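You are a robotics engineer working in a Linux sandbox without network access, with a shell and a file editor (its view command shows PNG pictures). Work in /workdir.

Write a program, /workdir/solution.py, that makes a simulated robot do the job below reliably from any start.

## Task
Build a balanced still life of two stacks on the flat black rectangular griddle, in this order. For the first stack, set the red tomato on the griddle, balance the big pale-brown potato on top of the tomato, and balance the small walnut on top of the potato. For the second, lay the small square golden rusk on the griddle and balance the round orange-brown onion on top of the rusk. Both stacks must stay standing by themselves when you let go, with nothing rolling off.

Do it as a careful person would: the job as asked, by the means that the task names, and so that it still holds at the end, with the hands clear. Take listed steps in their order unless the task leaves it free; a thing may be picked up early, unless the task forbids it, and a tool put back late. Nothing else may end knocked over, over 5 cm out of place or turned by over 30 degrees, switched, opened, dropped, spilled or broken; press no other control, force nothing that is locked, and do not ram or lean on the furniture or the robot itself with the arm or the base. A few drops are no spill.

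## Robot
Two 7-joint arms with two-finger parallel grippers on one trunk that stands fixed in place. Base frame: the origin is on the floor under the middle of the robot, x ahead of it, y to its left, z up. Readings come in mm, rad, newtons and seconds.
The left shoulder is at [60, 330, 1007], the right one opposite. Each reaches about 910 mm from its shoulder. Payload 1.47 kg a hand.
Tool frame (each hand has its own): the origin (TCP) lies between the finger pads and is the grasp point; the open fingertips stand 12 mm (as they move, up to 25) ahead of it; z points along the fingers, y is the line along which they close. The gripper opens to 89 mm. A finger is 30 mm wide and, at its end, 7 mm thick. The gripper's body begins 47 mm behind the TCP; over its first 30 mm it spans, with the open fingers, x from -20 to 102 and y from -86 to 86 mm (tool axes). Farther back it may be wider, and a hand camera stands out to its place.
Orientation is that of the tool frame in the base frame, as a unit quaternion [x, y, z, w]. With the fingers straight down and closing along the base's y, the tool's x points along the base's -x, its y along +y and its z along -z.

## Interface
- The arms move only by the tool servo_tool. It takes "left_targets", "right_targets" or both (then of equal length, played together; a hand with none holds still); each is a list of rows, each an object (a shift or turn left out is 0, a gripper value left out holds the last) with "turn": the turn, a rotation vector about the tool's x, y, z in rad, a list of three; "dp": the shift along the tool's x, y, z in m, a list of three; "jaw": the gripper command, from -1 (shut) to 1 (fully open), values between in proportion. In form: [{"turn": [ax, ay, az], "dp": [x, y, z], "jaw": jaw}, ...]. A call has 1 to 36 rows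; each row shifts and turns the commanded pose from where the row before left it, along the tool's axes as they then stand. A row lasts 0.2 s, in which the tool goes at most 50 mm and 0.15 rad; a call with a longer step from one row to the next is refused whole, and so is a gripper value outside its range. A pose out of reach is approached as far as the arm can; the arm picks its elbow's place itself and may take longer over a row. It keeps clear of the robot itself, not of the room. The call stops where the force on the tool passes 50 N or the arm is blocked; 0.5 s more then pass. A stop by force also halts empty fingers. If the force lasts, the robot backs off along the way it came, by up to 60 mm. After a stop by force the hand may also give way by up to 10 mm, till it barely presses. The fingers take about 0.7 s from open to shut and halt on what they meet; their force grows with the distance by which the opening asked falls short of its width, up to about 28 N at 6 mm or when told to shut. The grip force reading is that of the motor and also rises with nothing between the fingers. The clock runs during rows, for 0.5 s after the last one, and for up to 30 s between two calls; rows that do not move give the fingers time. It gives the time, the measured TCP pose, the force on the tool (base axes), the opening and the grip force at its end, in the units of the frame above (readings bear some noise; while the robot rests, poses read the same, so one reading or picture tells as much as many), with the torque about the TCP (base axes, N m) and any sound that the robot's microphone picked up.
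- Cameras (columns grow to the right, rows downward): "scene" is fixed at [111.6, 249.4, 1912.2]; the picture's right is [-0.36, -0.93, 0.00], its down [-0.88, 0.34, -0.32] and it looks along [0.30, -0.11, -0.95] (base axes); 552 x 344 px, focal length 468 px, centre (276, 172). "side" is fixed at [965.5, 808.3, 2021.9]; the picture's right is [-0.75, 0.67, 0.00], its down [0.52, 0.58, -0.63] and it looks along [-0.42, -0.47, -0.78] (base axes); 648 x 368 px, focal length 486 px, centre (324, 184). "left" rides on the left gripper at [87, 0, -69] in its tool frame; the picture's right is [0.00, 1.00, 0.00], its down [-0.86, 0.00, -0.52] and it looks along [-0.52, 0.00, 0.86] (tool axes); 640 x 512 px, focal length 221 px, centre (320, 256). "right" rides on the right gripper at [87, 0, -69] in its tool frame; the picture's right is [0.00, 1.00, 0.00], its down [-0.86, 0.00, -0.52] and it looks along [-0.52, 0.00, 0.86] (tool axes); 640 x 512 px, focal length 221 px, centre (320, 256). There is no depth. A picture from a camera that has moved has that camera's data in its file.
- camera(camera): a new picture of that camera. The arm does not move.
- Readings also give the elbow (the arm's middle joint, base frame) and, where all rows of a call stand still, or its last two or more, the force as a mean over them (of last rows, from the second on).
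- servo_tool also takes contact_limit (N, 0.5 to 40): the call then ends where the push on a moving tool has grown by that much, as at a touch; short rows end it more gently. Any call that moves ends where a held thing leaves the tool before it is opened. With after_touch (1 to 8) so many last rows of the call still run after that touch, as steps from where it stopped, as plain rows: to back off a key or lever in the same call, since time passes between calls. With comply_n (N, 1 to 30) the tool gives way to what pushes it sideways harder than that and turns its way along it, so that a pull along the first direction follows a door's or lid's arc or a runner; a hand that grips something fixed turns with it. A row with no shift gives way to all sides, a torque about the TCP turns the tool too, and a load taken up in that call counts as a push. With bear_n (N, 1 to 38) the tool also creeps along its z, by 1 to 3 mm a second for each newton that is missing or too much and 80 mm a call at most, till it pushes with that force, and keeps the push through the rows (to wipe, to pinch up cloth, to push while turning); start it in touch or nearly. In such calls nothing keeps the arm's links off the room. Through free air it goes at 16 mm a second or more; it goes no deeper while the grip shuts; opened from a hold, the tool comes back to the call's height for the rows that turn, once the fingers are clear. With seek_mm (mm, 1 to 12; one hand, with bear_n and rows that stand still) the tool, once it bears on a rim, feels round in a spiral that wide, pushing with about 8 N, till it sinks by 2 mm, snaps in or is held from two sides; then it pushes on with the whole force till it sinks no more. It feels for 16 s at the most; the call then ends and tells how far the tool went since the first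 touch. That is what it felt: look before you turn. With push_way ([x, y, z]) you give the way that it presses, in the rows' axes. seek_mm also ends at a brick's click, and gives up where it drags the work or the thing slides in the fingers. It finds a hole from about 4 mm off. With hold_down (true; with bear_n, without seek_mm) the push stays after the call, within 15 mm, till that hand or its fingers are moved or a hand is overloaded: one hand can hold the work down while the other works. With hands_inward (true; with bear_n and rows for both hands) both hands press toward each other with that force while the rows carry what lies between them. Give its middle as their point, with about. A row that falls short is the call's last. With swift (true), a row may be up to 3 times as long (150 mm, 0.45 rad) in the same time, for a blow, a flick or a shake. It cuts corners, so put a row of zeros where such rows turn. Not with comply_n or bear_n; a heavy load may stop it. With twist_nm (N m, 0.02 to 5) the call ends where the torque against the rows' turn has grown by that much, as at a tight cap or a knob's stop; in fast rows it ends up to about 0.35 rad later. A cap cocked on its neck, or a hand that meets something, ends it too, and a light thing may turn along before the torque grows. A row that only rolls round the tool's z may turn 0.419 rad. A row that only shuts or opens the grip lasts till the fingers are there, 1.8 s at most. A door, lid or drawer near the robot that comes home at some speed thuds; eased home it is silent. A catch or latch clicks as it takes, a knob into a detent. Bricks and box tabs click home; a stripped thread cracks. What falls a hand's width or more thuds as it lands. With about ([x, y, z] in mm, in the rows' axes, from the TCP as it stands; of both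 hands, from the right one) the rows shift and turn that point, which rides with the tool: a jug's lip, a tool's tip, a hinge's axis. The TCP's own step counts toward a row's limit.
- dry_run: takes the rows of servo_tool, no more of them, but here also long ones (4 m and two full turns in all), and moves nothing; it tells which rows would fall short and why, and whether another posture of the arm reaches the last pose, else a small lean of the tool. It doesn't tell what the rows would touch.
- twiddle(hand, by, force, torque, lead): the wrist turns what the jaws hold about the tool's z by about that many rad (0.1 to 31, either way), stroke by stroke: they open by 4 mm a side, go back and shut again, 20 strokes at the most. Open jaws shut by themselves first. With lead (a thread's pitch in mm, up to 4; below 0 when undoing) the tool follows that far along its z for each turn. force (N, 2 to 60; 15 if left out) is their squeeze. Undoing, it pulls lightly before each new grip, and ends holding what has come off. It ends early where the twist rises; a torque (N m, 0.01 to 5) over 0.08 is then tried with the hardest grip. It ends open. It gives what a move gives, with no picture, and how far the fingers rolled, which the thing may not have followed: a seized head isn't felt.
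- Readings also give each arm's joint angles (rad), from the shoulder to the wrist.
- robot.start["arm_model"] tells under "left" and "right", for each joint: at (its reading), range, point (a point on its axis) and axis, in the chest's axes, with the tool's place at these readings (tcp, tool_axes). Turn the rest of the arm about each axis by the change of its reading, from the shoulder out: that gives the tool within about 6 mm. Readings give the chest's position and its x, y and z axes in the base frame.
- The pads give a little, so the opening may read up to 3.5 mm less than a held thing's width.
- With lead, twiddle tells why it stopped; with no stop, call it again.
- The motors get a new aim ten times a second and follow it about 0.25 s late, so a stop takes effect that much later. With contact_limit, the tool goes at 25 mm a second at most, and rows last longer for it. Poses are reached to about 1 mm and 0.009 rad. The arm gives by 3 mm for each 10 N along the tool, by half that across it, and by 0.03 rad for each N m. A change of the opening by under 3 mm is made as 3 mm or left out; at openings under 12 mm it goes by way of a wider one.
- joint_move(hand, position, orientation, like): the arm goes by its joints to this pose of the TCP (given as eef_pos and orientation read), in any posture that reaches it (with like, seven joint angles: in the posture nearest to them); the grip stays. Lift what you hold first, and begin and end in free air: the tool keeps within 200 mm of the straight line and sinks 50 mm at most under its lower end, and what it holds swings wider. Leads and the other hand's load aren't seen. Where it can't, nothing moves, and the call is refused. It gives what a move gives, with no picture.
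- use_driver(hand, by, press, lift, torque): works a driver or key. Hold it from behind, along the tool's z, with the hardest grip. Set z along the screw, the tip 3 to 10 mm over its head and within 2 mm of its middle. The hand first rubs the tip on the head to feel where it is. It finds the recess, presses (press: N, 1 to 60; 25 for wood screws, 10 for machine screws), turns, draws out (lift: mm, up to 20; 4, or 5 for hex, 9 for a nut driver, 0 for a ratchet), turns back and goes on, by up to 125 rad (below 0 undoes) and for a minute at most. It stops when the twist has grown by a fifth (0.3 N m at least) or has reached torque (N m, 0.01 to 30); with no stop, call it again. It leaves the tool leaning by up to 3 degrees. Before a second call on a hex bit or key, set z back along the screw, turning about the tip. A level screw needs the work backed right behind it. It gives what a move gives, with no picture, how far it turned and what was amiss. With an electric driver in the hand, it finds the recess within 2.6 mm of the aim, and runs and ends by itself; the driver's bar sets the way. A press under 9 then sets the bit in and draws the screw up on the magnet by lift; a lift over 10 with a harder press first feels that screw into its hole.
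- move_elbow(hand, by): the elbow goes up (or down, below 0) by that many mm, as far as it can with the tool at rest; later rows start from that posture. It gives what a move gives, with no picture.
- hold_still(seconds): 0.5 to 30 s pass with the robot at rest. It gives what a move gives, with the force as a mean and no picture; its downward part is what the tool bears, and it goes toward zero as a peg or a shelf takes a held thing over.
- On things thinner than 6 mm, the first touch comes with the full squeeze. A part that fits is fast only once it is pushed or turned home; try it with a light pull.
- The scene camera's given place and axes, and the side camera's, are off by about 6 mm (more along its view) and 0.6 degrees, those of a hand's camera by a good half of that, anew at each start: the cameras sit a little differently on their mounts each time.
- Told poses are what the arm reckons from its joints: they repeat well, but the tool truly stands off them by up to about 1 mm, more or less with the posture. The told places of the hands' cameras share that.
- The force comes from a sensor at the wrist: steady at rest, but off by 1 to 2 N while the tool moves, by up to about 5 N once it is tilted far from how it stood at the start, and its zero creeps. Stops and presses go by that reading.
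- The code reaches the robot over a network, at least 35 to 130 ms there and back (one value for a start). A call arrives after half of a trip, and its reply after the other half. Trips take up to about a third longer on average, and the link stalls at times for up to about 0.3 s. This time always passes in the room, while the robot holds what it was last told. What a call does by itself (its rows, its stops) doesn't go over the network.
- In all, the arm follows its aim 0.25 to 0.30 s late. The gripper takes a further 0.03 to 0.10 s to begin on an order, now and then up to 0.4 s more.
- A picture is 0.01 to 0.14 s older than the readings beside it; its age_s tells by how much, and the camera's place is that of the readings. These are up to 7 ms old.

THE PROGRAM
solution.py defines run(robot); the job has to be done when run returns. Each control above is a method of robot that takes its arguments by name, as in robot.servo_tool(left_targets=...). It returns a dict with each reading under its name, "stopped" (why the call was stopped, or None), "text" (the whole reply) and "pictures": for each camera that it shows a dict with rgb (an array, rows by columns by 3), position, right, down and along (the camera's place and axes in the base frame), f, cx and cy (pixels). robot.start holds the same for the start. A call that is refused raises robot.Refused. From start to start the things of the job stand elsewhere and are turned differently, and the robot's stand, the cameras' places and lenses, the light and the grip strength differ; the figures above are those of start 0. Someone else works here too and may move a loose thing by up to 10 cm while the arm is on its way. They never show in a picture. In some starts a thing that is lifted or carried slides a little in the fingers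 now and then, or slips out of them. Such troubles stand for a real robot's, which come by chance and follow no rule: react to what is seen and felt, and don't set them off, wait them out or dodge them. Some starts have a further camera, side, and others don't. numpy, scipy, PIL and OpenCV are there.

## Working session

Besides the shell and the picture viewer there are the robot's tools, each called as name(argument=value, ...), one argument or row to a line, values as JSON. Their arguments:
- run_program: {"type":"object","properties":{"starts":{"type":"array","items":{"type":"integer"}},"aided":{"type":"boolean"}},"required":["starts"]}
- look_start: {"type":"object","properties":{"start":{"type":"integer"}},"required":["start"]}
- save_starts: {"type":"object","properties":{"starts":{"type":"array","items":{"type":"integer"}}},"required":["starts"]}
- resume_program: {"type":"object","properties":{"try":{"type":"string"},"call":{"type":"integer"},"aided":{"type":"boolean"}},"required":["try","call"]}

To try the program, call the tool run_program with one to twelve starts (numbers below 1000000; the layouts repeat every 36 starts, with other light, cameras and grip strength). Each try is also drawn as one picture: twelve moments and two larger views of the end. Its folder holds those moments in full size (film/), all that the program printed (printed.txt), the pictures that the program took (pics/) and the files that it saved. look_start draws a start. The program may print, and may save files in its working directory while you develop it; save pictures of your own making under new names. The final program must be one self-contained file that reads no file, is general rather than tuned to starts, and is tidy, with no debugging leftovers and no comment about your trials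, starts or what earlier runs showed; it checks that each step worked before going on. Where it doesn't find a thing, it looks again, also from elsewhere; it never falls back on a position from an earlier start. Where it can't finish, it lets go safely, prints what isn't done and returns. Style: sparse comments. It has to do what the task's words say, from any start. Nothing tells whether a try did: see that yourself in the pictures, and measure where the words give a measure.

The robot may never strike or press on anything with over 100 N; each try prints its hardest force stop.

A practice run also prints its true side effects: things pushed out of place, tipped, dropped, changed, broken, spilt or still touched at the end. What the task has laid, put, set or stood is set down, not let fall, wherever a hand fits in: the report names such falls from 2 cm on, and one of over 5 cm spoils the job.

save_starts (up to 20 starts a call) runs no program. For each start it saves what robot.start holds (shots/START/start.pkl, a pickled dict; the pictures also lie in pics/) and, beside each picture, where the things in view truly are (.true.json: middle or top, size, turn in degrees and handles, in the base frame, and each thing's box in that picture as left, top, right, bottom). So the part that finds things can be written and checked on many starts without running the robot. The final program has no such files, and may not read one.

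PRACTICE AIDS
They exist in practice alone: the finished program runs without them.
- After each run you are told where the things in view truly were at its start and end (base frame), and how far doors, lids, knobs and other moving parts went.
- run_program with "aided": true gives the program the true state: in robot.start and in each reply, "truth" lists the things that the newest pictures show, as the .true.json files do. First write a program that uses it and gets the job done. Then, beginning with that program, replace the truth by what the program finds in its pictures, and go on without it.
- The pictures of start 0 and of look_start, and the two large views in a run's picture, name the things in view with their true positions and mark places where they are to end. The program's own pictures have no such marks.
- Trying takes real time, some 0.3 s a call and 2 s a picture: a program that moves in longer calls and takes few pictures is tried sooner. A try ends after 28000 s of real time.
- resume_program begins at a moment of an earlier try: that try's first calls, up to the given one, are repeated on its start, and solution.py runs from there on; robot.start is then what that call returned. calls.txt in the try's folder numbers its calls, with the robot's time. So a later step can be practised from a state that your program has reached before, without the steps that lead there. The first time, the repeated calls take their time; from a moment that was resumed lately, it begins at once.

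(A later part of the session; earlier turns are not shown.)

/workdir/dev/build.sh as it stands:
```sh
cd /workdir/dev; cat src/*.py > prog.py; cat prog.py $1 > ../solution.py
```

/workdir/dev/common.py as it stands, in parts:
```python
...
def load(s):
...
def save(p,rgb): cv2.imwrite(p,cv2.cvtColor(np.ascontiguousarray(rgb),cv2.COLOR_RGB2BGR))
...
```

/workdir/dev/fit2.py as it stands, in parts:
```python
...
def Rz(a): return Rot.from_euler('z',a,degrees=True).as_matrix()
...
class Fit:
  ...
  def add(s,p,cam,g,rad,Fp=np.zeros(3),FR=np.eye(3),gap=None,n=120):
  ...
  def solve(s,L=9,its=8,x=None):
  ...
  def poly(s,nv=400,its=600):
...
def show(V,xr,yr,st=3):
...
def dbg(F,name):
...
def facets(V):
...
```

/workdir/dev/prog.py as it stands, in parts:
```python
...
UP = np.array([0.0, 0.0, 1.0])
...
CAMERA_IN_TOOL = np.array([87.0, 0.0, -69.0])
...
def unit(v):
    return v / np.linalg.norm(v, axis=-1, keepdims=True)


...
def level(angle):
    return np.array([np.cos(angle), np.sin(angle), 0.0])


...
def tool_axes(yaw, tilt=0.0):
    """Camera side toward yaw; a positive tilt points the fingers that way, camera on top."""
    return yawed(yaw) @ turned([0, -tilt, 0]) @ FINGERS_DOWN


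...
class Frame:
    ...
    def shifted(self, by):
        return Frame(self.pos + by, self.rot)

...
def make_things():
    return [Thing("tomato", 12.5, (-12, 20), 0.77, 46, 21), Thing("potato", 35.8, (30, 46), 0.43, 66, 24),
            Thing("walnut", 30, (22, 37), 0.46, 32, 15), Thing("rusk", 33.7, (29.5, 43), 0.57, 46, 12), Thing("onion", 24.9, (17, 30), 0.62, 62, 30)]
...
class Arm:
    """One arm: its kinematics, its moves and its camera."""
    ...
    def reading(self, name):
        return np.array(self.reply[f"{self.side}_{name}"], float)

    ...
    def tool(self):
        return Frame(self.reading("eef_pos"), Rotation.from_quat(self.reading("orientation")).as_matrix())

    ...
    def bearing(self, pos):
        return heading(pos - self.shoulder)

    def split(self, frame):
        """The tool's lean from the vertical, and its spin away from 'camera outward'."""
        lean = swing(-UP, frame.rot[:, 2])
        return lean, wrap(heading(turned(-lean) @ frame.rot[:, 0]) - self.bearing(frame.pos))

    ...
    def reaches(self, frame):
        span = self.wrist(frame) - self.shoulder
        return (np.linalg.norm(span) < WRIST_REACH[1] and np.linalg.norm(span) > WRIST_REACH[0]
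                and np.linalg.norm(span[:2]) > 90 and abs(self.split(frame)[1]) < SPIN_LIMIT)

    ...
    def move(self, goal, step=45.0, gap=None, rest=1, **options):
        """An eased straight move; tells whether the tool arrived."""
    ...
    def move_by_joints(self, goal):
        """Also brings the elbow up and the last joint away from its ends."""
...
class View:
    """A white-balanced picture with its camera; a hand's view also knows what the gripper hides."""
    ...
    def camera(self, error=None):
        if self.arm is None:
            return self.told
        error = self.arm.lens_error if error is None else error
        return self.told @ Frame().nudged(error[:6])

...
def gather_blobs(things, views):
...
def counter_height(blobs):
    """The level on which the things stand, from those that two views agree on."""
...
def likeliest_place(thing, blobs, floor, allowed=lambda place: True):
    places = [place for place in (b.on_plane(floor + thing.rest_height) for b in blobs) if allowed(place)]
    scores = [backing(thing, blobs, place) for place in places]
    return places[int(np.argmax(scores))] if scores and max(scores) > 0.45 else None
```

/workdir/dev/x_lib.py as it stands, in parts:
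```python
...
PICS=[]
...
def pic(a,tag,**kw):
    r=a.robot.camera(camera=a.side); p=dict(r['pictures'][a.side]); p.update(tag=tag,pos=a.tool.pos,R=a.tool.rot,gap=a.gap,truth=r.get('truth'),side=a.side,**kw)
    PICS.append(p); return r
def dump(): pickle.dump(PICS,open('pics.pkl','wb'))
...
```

View /workdir/dev/v.png

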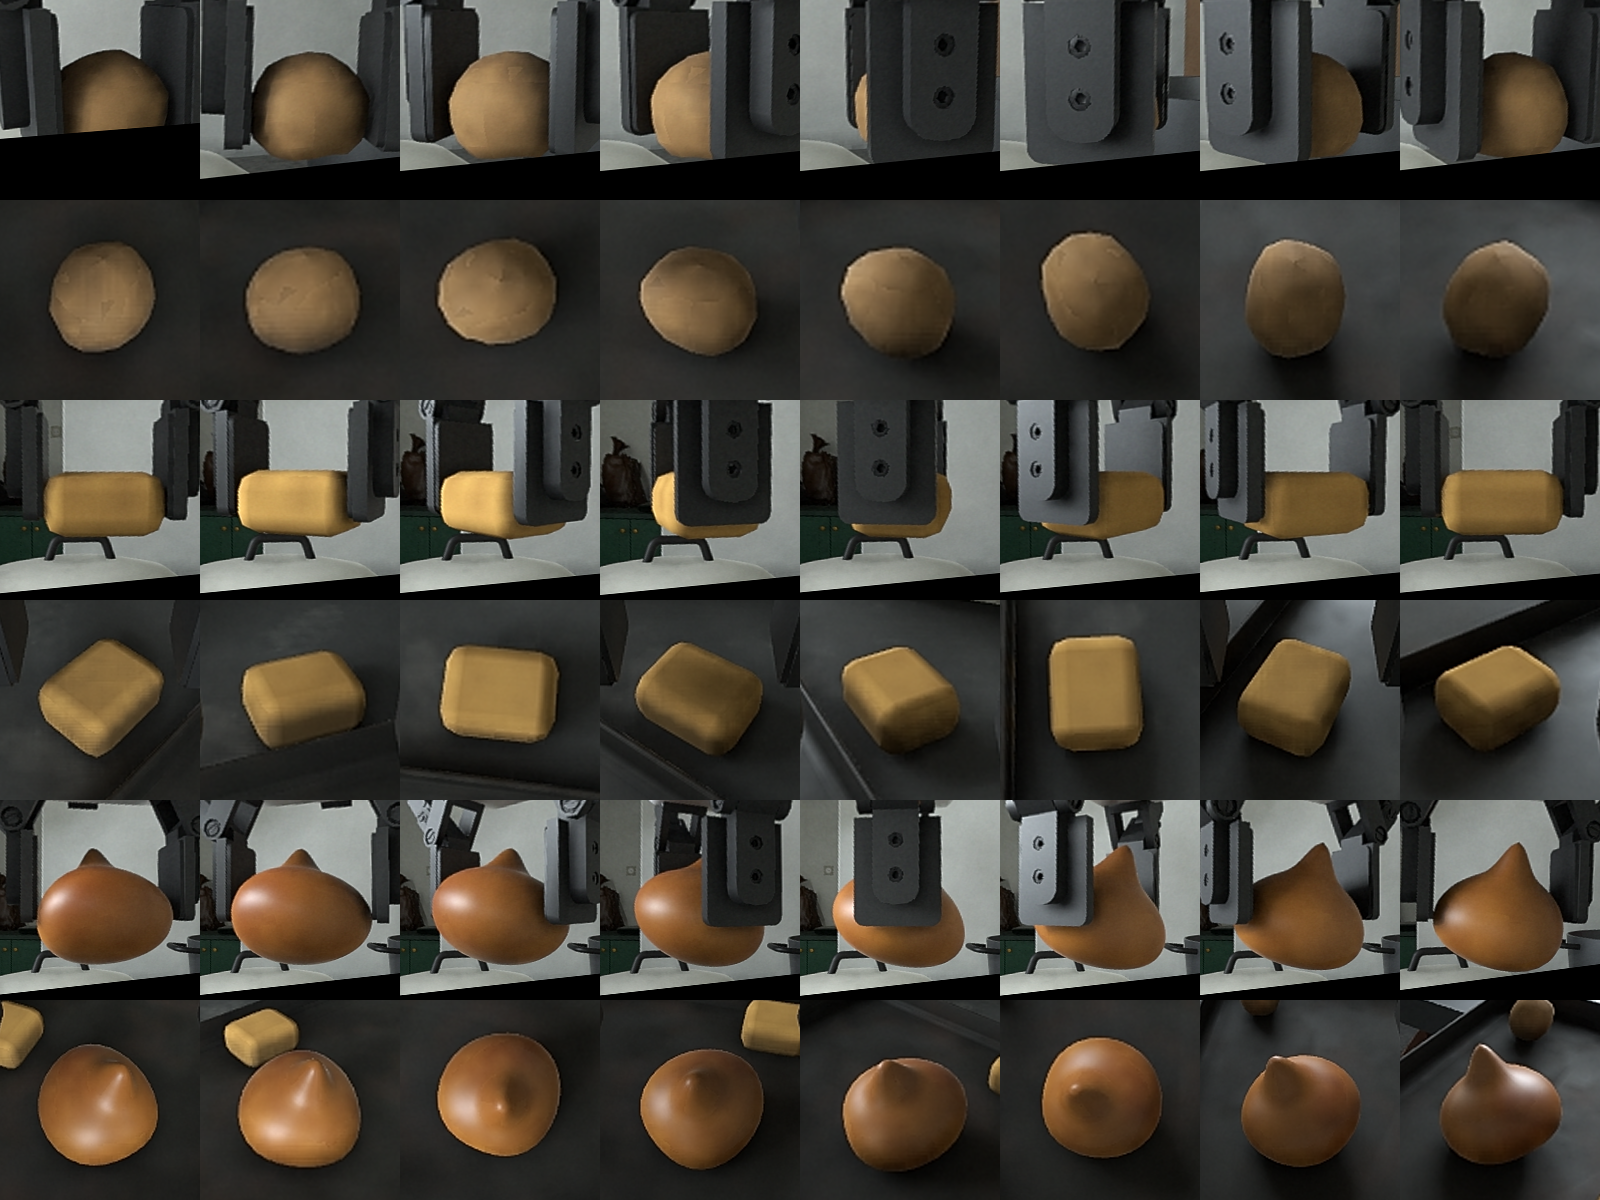

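```bash
cd /workdir/dev; cat > fit3.py <<'EOF'
import fit2,sil
from fit2 import *
P=pickle.load(open('../runs/012_start25/pics.pkl','rb'))
_o=sil.outline
def outline_h(p,X,rad,n=120):
    d,N=_o(p,X,rad,n)
    u=d[:,:2]/d[:,2:]
    ok=((p['cx']+p['f']*u[:,0])>3)&((p['cy']+p['f']*u[:,1])>4)
    keep=((N@d.T).max(1)*np.linalg.norm(X-p['position'])<0.9)&ok
    return d[keep],N[keep]
fit2.outline=outline_h
def tr(p,n):
    t=[t for t in p['truth'] if t['name']==n]; return t[0] if t else None
name=sys.argv[1]; rad={'walnut':19,'hard rusk':27,'onion':36}[name]
F=Fit(); Q=[p for p in P if p['tag']==name]; t=tr(Q[0],name); print(t)
F.groups.append(dict(c=np.array(t['centre'],float),R=Rz(t['yaw']),free=np.zeros(6)))
for p in Q: F.add(p,0,0,rad,n=200)
F.rp=.05
for tag in (name+' held',name+' held2'):
    Q=[p for p in P if p['tag'].startswith(tag) and p['tag'] in (tag,tag+' own')]
    if tag=='hard rusk held': continue
    rows=[[],[],[]]; k=0
    for p in Q:
        if p['tag']==tag: k+=1
        rows[(k-1)//11].append(p)
    for row in rows:
        good=[p for p in row if p['tag']==tag and tr(p,name) and np.linalg.norm(p['hpos']-[470,130,1130])<3.5]
        if len(good)<4: continue
        c=np.median([p['hR'].T@(tr(p,name)['centre']-p['hpos']) for p in good],0)
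        R=Rot.from_matrix([p['hR'].T@Rz(tr(p,name)['yaw']) for p in good]).mean().as_matrix()
        print(tag,len(good),c,[tr(p,name)['tilt'] for p in good])
        F.groups.append(dict(c=c,R=R,free=np.array([1,1,1,1,1,1.]))); g=len(F.groups)-1
        for p in good:
            try: F.add(p,1,g,rad,p['hpos'],p['hR'],p['hgap'])
            except Exception as e: print('skip')
        for p in row:
            if p['tag']!=tag and np.linalg.norm(p['pos']-[470,130,1130])<3.5: F.add(p,0,g,rad,p['pos'],p['R'],p['gap'])
F.views=[v for v in F.views if len(v['n'])>5]
F.rp=3
F.solve(L=11 if name!='walnut' else 9); V=F.poly(); np.save(name.split()[-1]+'.npy',V); show(V,18,18); facets(V); dbg(F,name.split()[-1])
pickle.dump((F.N,F.h,F.e),open(name.split()[-1]+'_nh.pkl','wb'))
EOF
for n in walnut "hard rusk" onion; do python fit3.py "$n" 2>&1 | cut -c1-200; done
```

```text
{'name': 'walnut', 'centre': [447.0, 182.0, 909.0], 'size': [37.0, 31.0, 30.0], 'yaw': 1.0, 'tilt': 0, 'foot_top_z': [894.0, 924.0]}
walnut held 6 [-0.36 -0.9  13.44] [2, 2, 2, 2, 2, 10]
walnut held 8 [ 0.18 -0.55 12.  ] [10, 10, 10, 10, 10, 10, 10, 13]
walnut held2 4 [ 1.45 -0.68 14.2 ] [4, 4, 5, 8]
walnut held2 6 [ 1.08 -0.29 14.2 ] [7, 7, 7, 7, 7, 7]
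walnut held2 5 [ 1.52 -0.14 13.51] [7, 7, 7, 7, 5]
skip
x [[-0.45 -3.09 -1.07  0.21  0.03 -0.63]
 [ 1.56 -1.67  1.72  0.25  0.16 -0.01]
 [ 0.    0.    0.    0.    0.    0.  ]
 [-0.04  0.02 -0.06  1.57  2.53 -0.87]
 [-0.04  0.01 -0.04  1.88  5.24 -0.84]
 [-0.   -0.01 -0.    0.05  0.53 -0.07]
 [ 0.   -0.01  0.04  0.59 -3.14  0.8 ]
 [ 0.01 -0.01  0.03  1.07 -0.37  0.87]] mad 0.08951509552107861 jit 0.2048550585868497 2692
{0: (np.float64(0.08), np.float64(0.01), 2197), 2: (np.float64(0.15), np.float64(-0.08), 96), 3: (np.float64(0.11), np.float64(-0.08), 17), 4: (np.float64(0.12), np.float64(0.01), 61), 5: (np.float64(
poly mad 0.05823783225055834
com [ 0.47 -0.84 -2.86] 17917.074986196218 min [-18.2  -16.03 -17.03] max [18.14 14.28 13.42]
      -18  -15  -12   -9   -6   -3    0    3    6    9   12   15   18
  18                                                                 
  15                                                                 
  12                     10.4  8.8  8.3  8.3  8.5 10.9               
   9           10.0  6.9  5.3  4.6  4.6  4.8  5.8  7.2  9.8          
   6      11.5  7.6  5.2  3.7  2.7  2.3  2.9  4.0  5.3  7.8 11.9     
   3       9.5  6.3  4.2  2.6  1.5  1.0  1.3  2.3  3.7  5.8  9.8     
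   0 13.7  8.6  5.4  3.4  1.8  0.5  0.3  0.9  2.0  3.3  4.9  8.2 19.7
  -3       8.1  5.1  3.0  1.4  0.3  0.4  1.4  2.4  3.5  5.1  8.5     
  -6       8.6  5.4  3.3  2.2  1.4  1.0  1.9  2.9  4.0  5.6 10.2     
  -9      12.1  7.0  5.1  4.0  3.2  2.8  3.1  3.9  5.3  8.3 14.7     
 -12           10.8  8.1  6.9  6.2  6.0  6.5  7.4  9.7 13.2          
 -15                     14.0 13.0 12.7 13.3 14.9                    
 -18                                                                 
      -18  -15  -12   -9   -6   -3    0    3    6    9   12   15   18
  18                                                                 
  15                                                                 
  12                      8.5  6.9  5.7  4.6  4.9  7.3               
   9            9.6  6.1  4.4  3.2  2.4  1.6  1.4  2.7  5.1          
   6      10.2  4.9  3.1  1.7  1.1  0.8  0.5  0.3  0.9  2.9  7.5     
   3       6.0  3.0  2.0  1.5  1.1  0.7  0.4  0.1  0.1  1.6  4.1     
   0 11.9  6.2  2.9  2.1  1.6  1.1  0.8  0.4  0.1  0.0  0.8  3.1  9.7
  -3       7.4  3.6  2.2  1.7  1.2  0.8  0.6  0.4  0.3  0.7  3.0     
  -6       9.3  5.2  2.8  2.1  1.6  1.2  0.9  0.7  0.7  1.6  4.2     
  -9      13.0  7.3  4.6  3.0  2.3  1.8  1.5  1.2  1.9  4.0  8.3     
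 -12           13.4  8.2  5.8  4.3  3.5  3.1  2.9  4.5  7.4          
 -15                     12.0  8.7  7.1  6.7  7.5                    
 -18                                                                 
facet 1 area 80 n [ 0.31 -0.14  0.94] slope 19.8 az -24 h 12.7 [[-1, -2], [0, -7], [10, -8], [9, -2], [8, 0], [5, 2], [2, 2]]
facet 1 area 44 n [ 0.42 -0.08  0.9 ] slope 25.3 az -11 h 13.0 [[10, -8], [12, -4], [12, -1], [10, 1], [5, 2], [4, 0], [8, -5]]
facet 1 area 42 n [ 0.27 -0.26  0.93] slope 22.0 az -43 h 13.1 [[4, -9], [10, -8], [8, -5], [2, -3], [-1, -2], [0, -7]]
facet -1 area 143 n [-0.13 -0.01 -0.99] slope 7.6 az -174 h 16.2 [[-11, 3], [-11, -4], [1, -5], [4, -2], [6, 0], [3, 4], [-4, 7]]
facet -1 area 110 n [-0.07 -0.11 -0.99] slope 7.5 az -122 h 16.5 [[6, -9], [11, -5], [11, -1], [3, 1], [-1, -1], [-4, -4], [-1, -7]]
facet -1 area 72 n [-0.14 -0.19 -0.97] slope 13.7 az -126 h 16.6 [[-11, -4], [-3, -10], [6, -9], [5, -5], [-2, -4], [-7, -3]]
{'name': 'hard rusk', 'centre': [556.0, 314.0, 902.0], 'size': [45.0, 36.0, 24.0], 'yaw': 1.0, 'tilt': 0, 'foot_top_z': [890.0, 914.0]}
hard rusk held2 8 [ 1.32 -0.27 18.21] [0, 0, 2, 1, 2, 0, 0, 0]
hard rusk held2 9 [ 1.   -0.39 18.41] [0, 0, 0, 0, 1, 1, 1, 1, 2]
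hard rusk held2 8 [ 0.5  -0.19 18.3 ] [1, 1, 1, 0, 1, 1, 1, 1]
x [[-0.64 -1.07 -4.88  0.2   0.17 -0.65]
 [ 0.99  0.85  4.54 -0.13  0.07 -0.1 ]
 [ 0.    0.    0.    0.    0.    0.  ]
 [-0.1   0.   -0.08 -3.13 -1.13  1.31]
 [ 0.01  0.    0.05  1.85 -1.02 -0.97]
 [ 0.04  0.   -0.01  2.02  1.32  0.26]] mad 0.11446093867478346 jit 0.18901478589133755 3286
{0: (np.float64(0.12), np.float64(0.01), 2172), 2: (np.float64(1.18), np.float64(1.18), 31), 3: (np.float64(0.13), np.float64(0.03), 118), 4: (np.float64(0.07), np.float64(-0.06), 56), 5: (np.float64(
poly mad 0.1036300595252051
com [ 0.98 -0.84  2.93] 30061.287788066875 min [-22.18 -19.14  -9.19] max [23.61 17.33 14.94]
      -18  -15  -12   -9   -6   -3    0    3    6    9   12   15   18
  18                                                                 
  15  8.3  6.4  5.1  4.5  4.2  4.0  3.8  3.8  3.8  3.8  3.8  3.9  6.1
  12  3.2  2.1  1.9  1.7  1.5  1.3  1.2  1.1  1.2  1.3  1.4  1.6  2.5
   9  2.2  1.0  0.9  0.8  0.7  0.6  0.5  0.5  0.6  0.8  1.0  1.2  2.0
   6  1.8  0.8  0.6  0.5  0.3  0.2  0.2  0.2  0.4  0.5  0.7  1.2  1.9
   3  1.6  0.6  0.4  0.3  0.2  0.1  0.1  0.2  0.3  0.4  0.6  1.2  1.9
   0  1.4  0.6  0.2  0.1  0.1  0.0  0.0  0.1  0.3  0.5  0.8  1.4  2.1
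  -3  1.5  0.7  0.2  0.1  0.1  0.1  0.1  0.3  0.4  0.6  1.0  1.6  2.3
  -6  1.5  0.9  0.6  0.5  0.4  0.4  0.4  0.5  0.6  0.8  1.2  1.7  2.5
  -9  1.6  1.2  0.9  0.9  0.8  0.8  0.8  0.9  1.1  1.2  1.4  2.0  2.6
 -12  2.3  1.6  1.4  1.4  1.4  1.3  1.3  1.5  1.6  1.8  1.9  2.2  2.8
 -15  3.8  2.2  2.1  2.0  1.9  1.9  2.0  2.1  2.2  2.3  2.4  2.6  3.0
 -18      12.8 10.1  7.6  5.7  5.4  5.4  5.4  5.5  5.8  6.6  8.7     
      -18  -15  -12   -9   -6   -3    0    3    6    9   12   15   18
  18                                                                 
  15  8.8  7.1  5.5  4.2  3.6  3.2  2.8  2.5  2.6  2.8  3.0  3.5  5.2
  12  6.4  4.7  3.1  2.2  1.6  1.1  0.7  0.8  0.8  0.9  1.0  1.3  2.3
   9  4.8  2.7  0.8  0.5  0.4  0.4  0.4  0.5  0.6  0.7  0.8  0.9  1.5
   6  4.6  2.5  0.3  0.2  0.2  0.2  0.2  0.3  0.4  0.5  0.6  0.8  1.4
   3  4.7  2.4  0.2  0.1  0.0  0.0  0.1  0.2  0.3  0.4  0.6  0.8  1.3
   0  4.7  2.4  0.3  0.1  0.0  0.0  0.1  0.2  0.3  0.4  0.6  0.8  1.3
  -3  4.9  2.8  0.7  0.2  0.2  0.1  0.2  0.3  0.4  0.5  0.7  0.8  1.4
  -6  5.3  3.2  1.1  0.5  0.4  0.3  0.4  0.5  0.6  0.7  0.9  1.0  1.6
  -9  5.8  3.6  1.5  0.8  0.7  0.7  0.6  0.7  0.8  0.9  1.1  1.3  1.9
 -12  7.0  4.0  1.9  1.3  1.2  1.2  1.2  1.2  1.3  1.4  1.4  1.7  2.2
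 -15  8.5  5.3  2.3  1.9  2.0  2.0  2.0  2.1  2.2  2.2  2.4  2.6  3.6
 -18       6.6  5.6  5.3  5.2  5.0  4.8  4.7  4.8  5.0  5.2  6.0     
facet 1 area 199 n [ 0.03 -0.17  0.98] slope 10.1 az -80 h 15.5 [[18, -16], [10, -7], [1, -5], [-3, -6], [-5, -7], [-6, -15], [0, -17], [6, -17]]
facet 1 area 162 n [ 0.02 -0.01  1.  ] slope 1.3 az -16 h 14.9 [[-12, -2], [1, -5], [12, 4], [2, 7], [-2, 6]]
facet 1 area 143 n [ 0.23 -0.06  0.97] slope 13.8 az -14 h 16.7 [[10, -7], [18, -16], [21, 1], [18, 5], [12, 4]]
facet -1 area 223 n [ 0.02  0.07 -1.  ] slope 4.2 az 71 h 9.4 [[-10, 6], [-2, 1], [11, 3], [17, 10], [11, 14], [-2, 12]]
facet -1 area 216 n [ 0.04 -0.04 -1.  ] slope 3.6 az -46 h 9.2 [[10, -10], [16, -4], [11, 3], [8, 3], [2, 4], [0, 4], [-3, 2], [-5, -6], [1, -9]]
facet -1 area 128 n [-0.01 -0.17 -0.99] slope 9.8 az -92 h 10.0 [[-12, -15], [6, -14], [10, -10], [-2, -6], [-5, -6], [-7, -7], [-10, -11]]
{'name': 'onion', 'centre': [488.0, 160.0, 924.0], 'size': [66.0, 66.0, 62.0], 'yaw': 61.0, 'tilt': 16, 'foot_top_z': [882.0, 966.0]}
onion held 5 [3.65 1.24 9.58] [17, 17, 17, 17, 17]
onion held 7 [3.24 1.34 9.68] [17, 17, 17, 17, 17, 17, 16]
onion held 6 [-23.01  -0.38 205.95] [16, 16, 16, 16, 16, 16]
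skip
skip
skip
skip
skip
skip
onion held2 11 [ 0.42 -1.33  7.3 ] [17, 16, 17, 17, 16, 16, 16, 17, 17, 18, 18]
onion held2 8 [-0.13 -2.14  9.75] [18, 18, 18, 18, 18, 19, 19, 19]
onion held2 6 [-0.42 -2.28 10.2 ] [19, 19, 20, 19, 19, 19]
x [[-1.25 -3.61  0.2   0.27  0.44 -0.45]
 [ 1.75 -2.76  0.17  0.12  0.15  0.02]
 [ 0.    0.    0.    0.    0.    0.  ]
 [-0.    0.01  0.02  1.17  0.21 -0.24]
 [-0.02 -0.02  0.04 -1.99 -1.1  -3.8 ]
 [-0.    0.   -0.    0.65  0.01  0.01]
 [-0.02  0.02  0.    2.73 -0.36 -1.06]
 [-0.09  0.05  0.    4.37 -1.74  0.49]
 [-0.02  0.01 -0.07  7.06 -0.7   1.76]] mad 0.06631133327209326 jit 0.1763256698524661 2989
{0: (np.float64(0.06), np.float64(-0.01), 1892), 3: (np.float64(0.24), np.float64(0.2), 26), 4: (np.float64(0.09), np.float64(-0.03), 33), 5: (np.float64(0.08), np.float64(-0.02), 154), 6: (np.float64
poly mad 0.0710549520055892
com [  0.6   -0.55 -10.33] 104352.7298145672 min [-29.88 -31.38 -34.61] max [32.57 32.21 22.2 ]
      -18  -15  -12   -9   -6   -3    0    3    6    9   12   15   18
  18 22.3 19.9 18.1 16.6 15.3 14.5 14.3 14.3 14.6 15.1 16.0 17.2 18.5
  15 20.0 17.5 15.5 14.0 12.8 12.0 11.8 12.1 12.4 13.1 14.0 15.2 16.6
  12 18.0 15.1 13.0 11.5 10.4  9.4  9.6 10.0 10.5 11.2 12.1 13.3 14.8
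   9 16.0 12.6 10.5  9.1  8.0  7.2  7.5  7.9  8.5  9.5 10.6 11.8 13.1
   6 14.4 10.6  8.0  6.7  5.6  5.1  5.4  5.9  6.8  8.0  9.2 10.4 11.8
   3 13.1  8.8  5.6  4.3  3.2  3.0  3.3  4.2  5.4  6.7  8.0  9.4 11.0
   0 12.3  7.6  3.2  1.9  1.2  0.8  1.6  2.9  4.3  5.6  7.0  8.6 10.1
  -3 12.5  7.8  3.3  1.9  1.4  1.3  1.5  2.1  3.2  4.7  6.3  7.9  9.7
  -6 13.4  8.7  4.1  3.6  3.6  3.6  3.8  4.0  4.3  4.7  6.0  7.7  9.5
  -9 14.7 10.0  6.4  5.9  5.9  5.9  6.0  6.3  6.6  6.8  7.3  8.4 10.3
 -12 16.6 11.7  8.8  8.1  8.1  8.2  8.3  8.5  8.8  9.3  9.8 10.7 11.9
 -15 19.3 14.8 11.7 10.7 10.6 10.6 10.6 10.9 11.3 11.8 12.3 13.1 14.2
 -18 23.1 19.0 15.4 14.3 13.4 13.2 13.2 13.4 13.8 14.3 14.9 15.7 16.8
      -18  -15  -12   -9   -6   -3    0    3    6    9   12   15   18
  18  7.9  6.4  5.5  4.9  4.6  4.5  4.9  5.3  6.0  6.7  7.9  9.4 11.4
  15  6.3  5.1  4.3  3.7  3.4  3.5  3.8  4.2  4.7  5.8  6.9  8.2  9.7
  12  5.1  4.0  3.3  2.7  2.6  2.7  2.8  3.3  4.0  4.9  6.0  7.3  8.8
   9  4.1  3.0  2.4  1.9  1.8  1.8  2.2  2.7  3.3  4.1  5.1  6.4  8.0
   6  3.2  2.3  1.7  1.2  1.2  1.3  1.6  2.1  2.8  3.6  4.5  5.8  7.5
   3  2.7  1.7  1.2  0.8  0.6  0.9  1.2  1.7  2.4  3.2  4.1  5.3  7.0
   0  2.2  1.3  0.7  0.4  0.3  0.6  1.0  1.5  2.2  2.9  3.8  5.1  6.6
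  -3  1.9  1.0  0.5  0.1  0.2  0.4  0.8  1.2  2.0  2.7  3.7  4.8  6.5
  -6  1.8  0.8  0.4  0.1  0.0  0.2  0.6  1.2  1.9  2.7  3.7  4.8  6.4
  -9  2.0  0.9  0.4  0.0  0.1  0.2  0.7  1.3  2.0  2.8  3.8  4.9  6.5
 -12  2.2  1.3  0.8  0.4  0.4  0.5  0.9  1.5  2.3  3.1  4.1  5.3  7.1
 -15  2.8  1.7  1.2  0.8  0.8  0.8  1.4  2.0  2.6  3.6  4.7  6.0  7.7
 -18  4.3  3.0  2.2  1.6  1.7  1.8  2.1  2.7  3.6  4.4  5.5  7.1  8.9
facet 1 area 20 n [-0.23 -0.1   0.97] slope 14.6 az -156 h 22.2 [[-2, -1], [-12, -1], [-12, -5]]
facet 1 area 20 n [-0.22 -0.22  0.95] slope 17.7 az -135 h 22.0 [[-2, -1], [-12, -1], [-12, -5]]
facet 1 area 10 n [ 0.31 -0.14  0.94] slope 19.8 az -24 h 20.3 [[-2, -1], [12, -7], [7, -4]]
facet -1 area 106 n [ 0.24  0.1  -0.96] slope 15.2 az 21 h 32.8 [[1, 4], [3, -5], [8, -4], [11, 1], [11, 8], [6, 8]]
facet -1 area 84 n [ 0.11  0.1  -0.99] slope 8.5 az 41 h 33.4 [[-3, 8], [-6, 2], [-3, -8], [3, -5], [1, 4]]
facet -1 area 80 n [ 0.3  -0.02 -0.95] slope 17.6 az -5 h 33.3 [[11, 1], [3, -5], [9, -10], [15, -10], [14, -4]]
```

```bash
cd /workdir; rm -rf runs/012_start25/pics; cat > dev/x2.py <<'EOF'
def viewpoint(arm,target,height):
    for tilt in np.arange(0,0.95,0.05):
        rot=tool_axes(arm.bearing(target),tilt); sight=rot@unit(np.array([-0.1,0,1]))
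        frame=Frame(target+sight*height/sight[2]-rot@CAMERA_IN_TOOL,rot)
        if arm.reaches(frame): break
    return frame
def run(robot):
    arms={k:Arm(robot,k) for k in ('left','right')}
    T=make_things(); V=[View(robot.start['pictures'][c],arms.get(c)) for c in ('scene','left','right')]
    B=gather_blobs(T,V); z=counter_height(B)
    P=np.array([p for p in (likeliest_place(t,B[t],z) for t in T) if p is not None]); P[:,2]=z
    a,b=sorted(arms.values(),key=lambda a:np.linalg.norm(P-a.shoulder,axis=1).max())
    p=b.shoulder+[190,np.sign(b.shoulder[1])*130,240]
    b.move_by_joints(Frame(p,tool_axes(b.bearing(p))))
    far=np.linalg.norm(P-a.shoulder,axis=1); mid=(far.min()+far.max())/2
    n,f=P[far<mid].mean(0),P[far>mid].mean(0); way=unit(f-n); side=np.cross(UP,way)
    for k,s in enumerate(np.linspace(-.05,1.05,12)):
        F=viewpoint(a,n+s*(f-n)+side*45*(-1)**k,390)
        ok=a.move(F) if k else a.move_by_joints(F)
        if not ok: print(k,'miss',F.pos,a.tool.pos-F.pos,a.reply['text'][-300:])
        pic(a,'survey'); 
    print(a.side,a.reply['clock'],a.reading('joint angles'),a.tool.pos,a.split(a.tool))
    pic(b,'other')
    r=robot.camera(camera='scene'); PICS.append(dict(r['pictures']['scene'],tag='scene',truth=r['truth']))
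    pickle.dump(robot.start,open('start.pkl','wb'))
    dump()
    F=a.aim; a.move(F.shifted(level(a.bearing(F.pos))*90+UP*60)); print(a.reply['text'][:300],'...',a.reply['text'][-500:])
EOF
cat dev/x_lib.py dev/x2.py > dev/drv.py; sh dev/build.sh drv.py; python -c "import solution"
```

```text
(no output)
```

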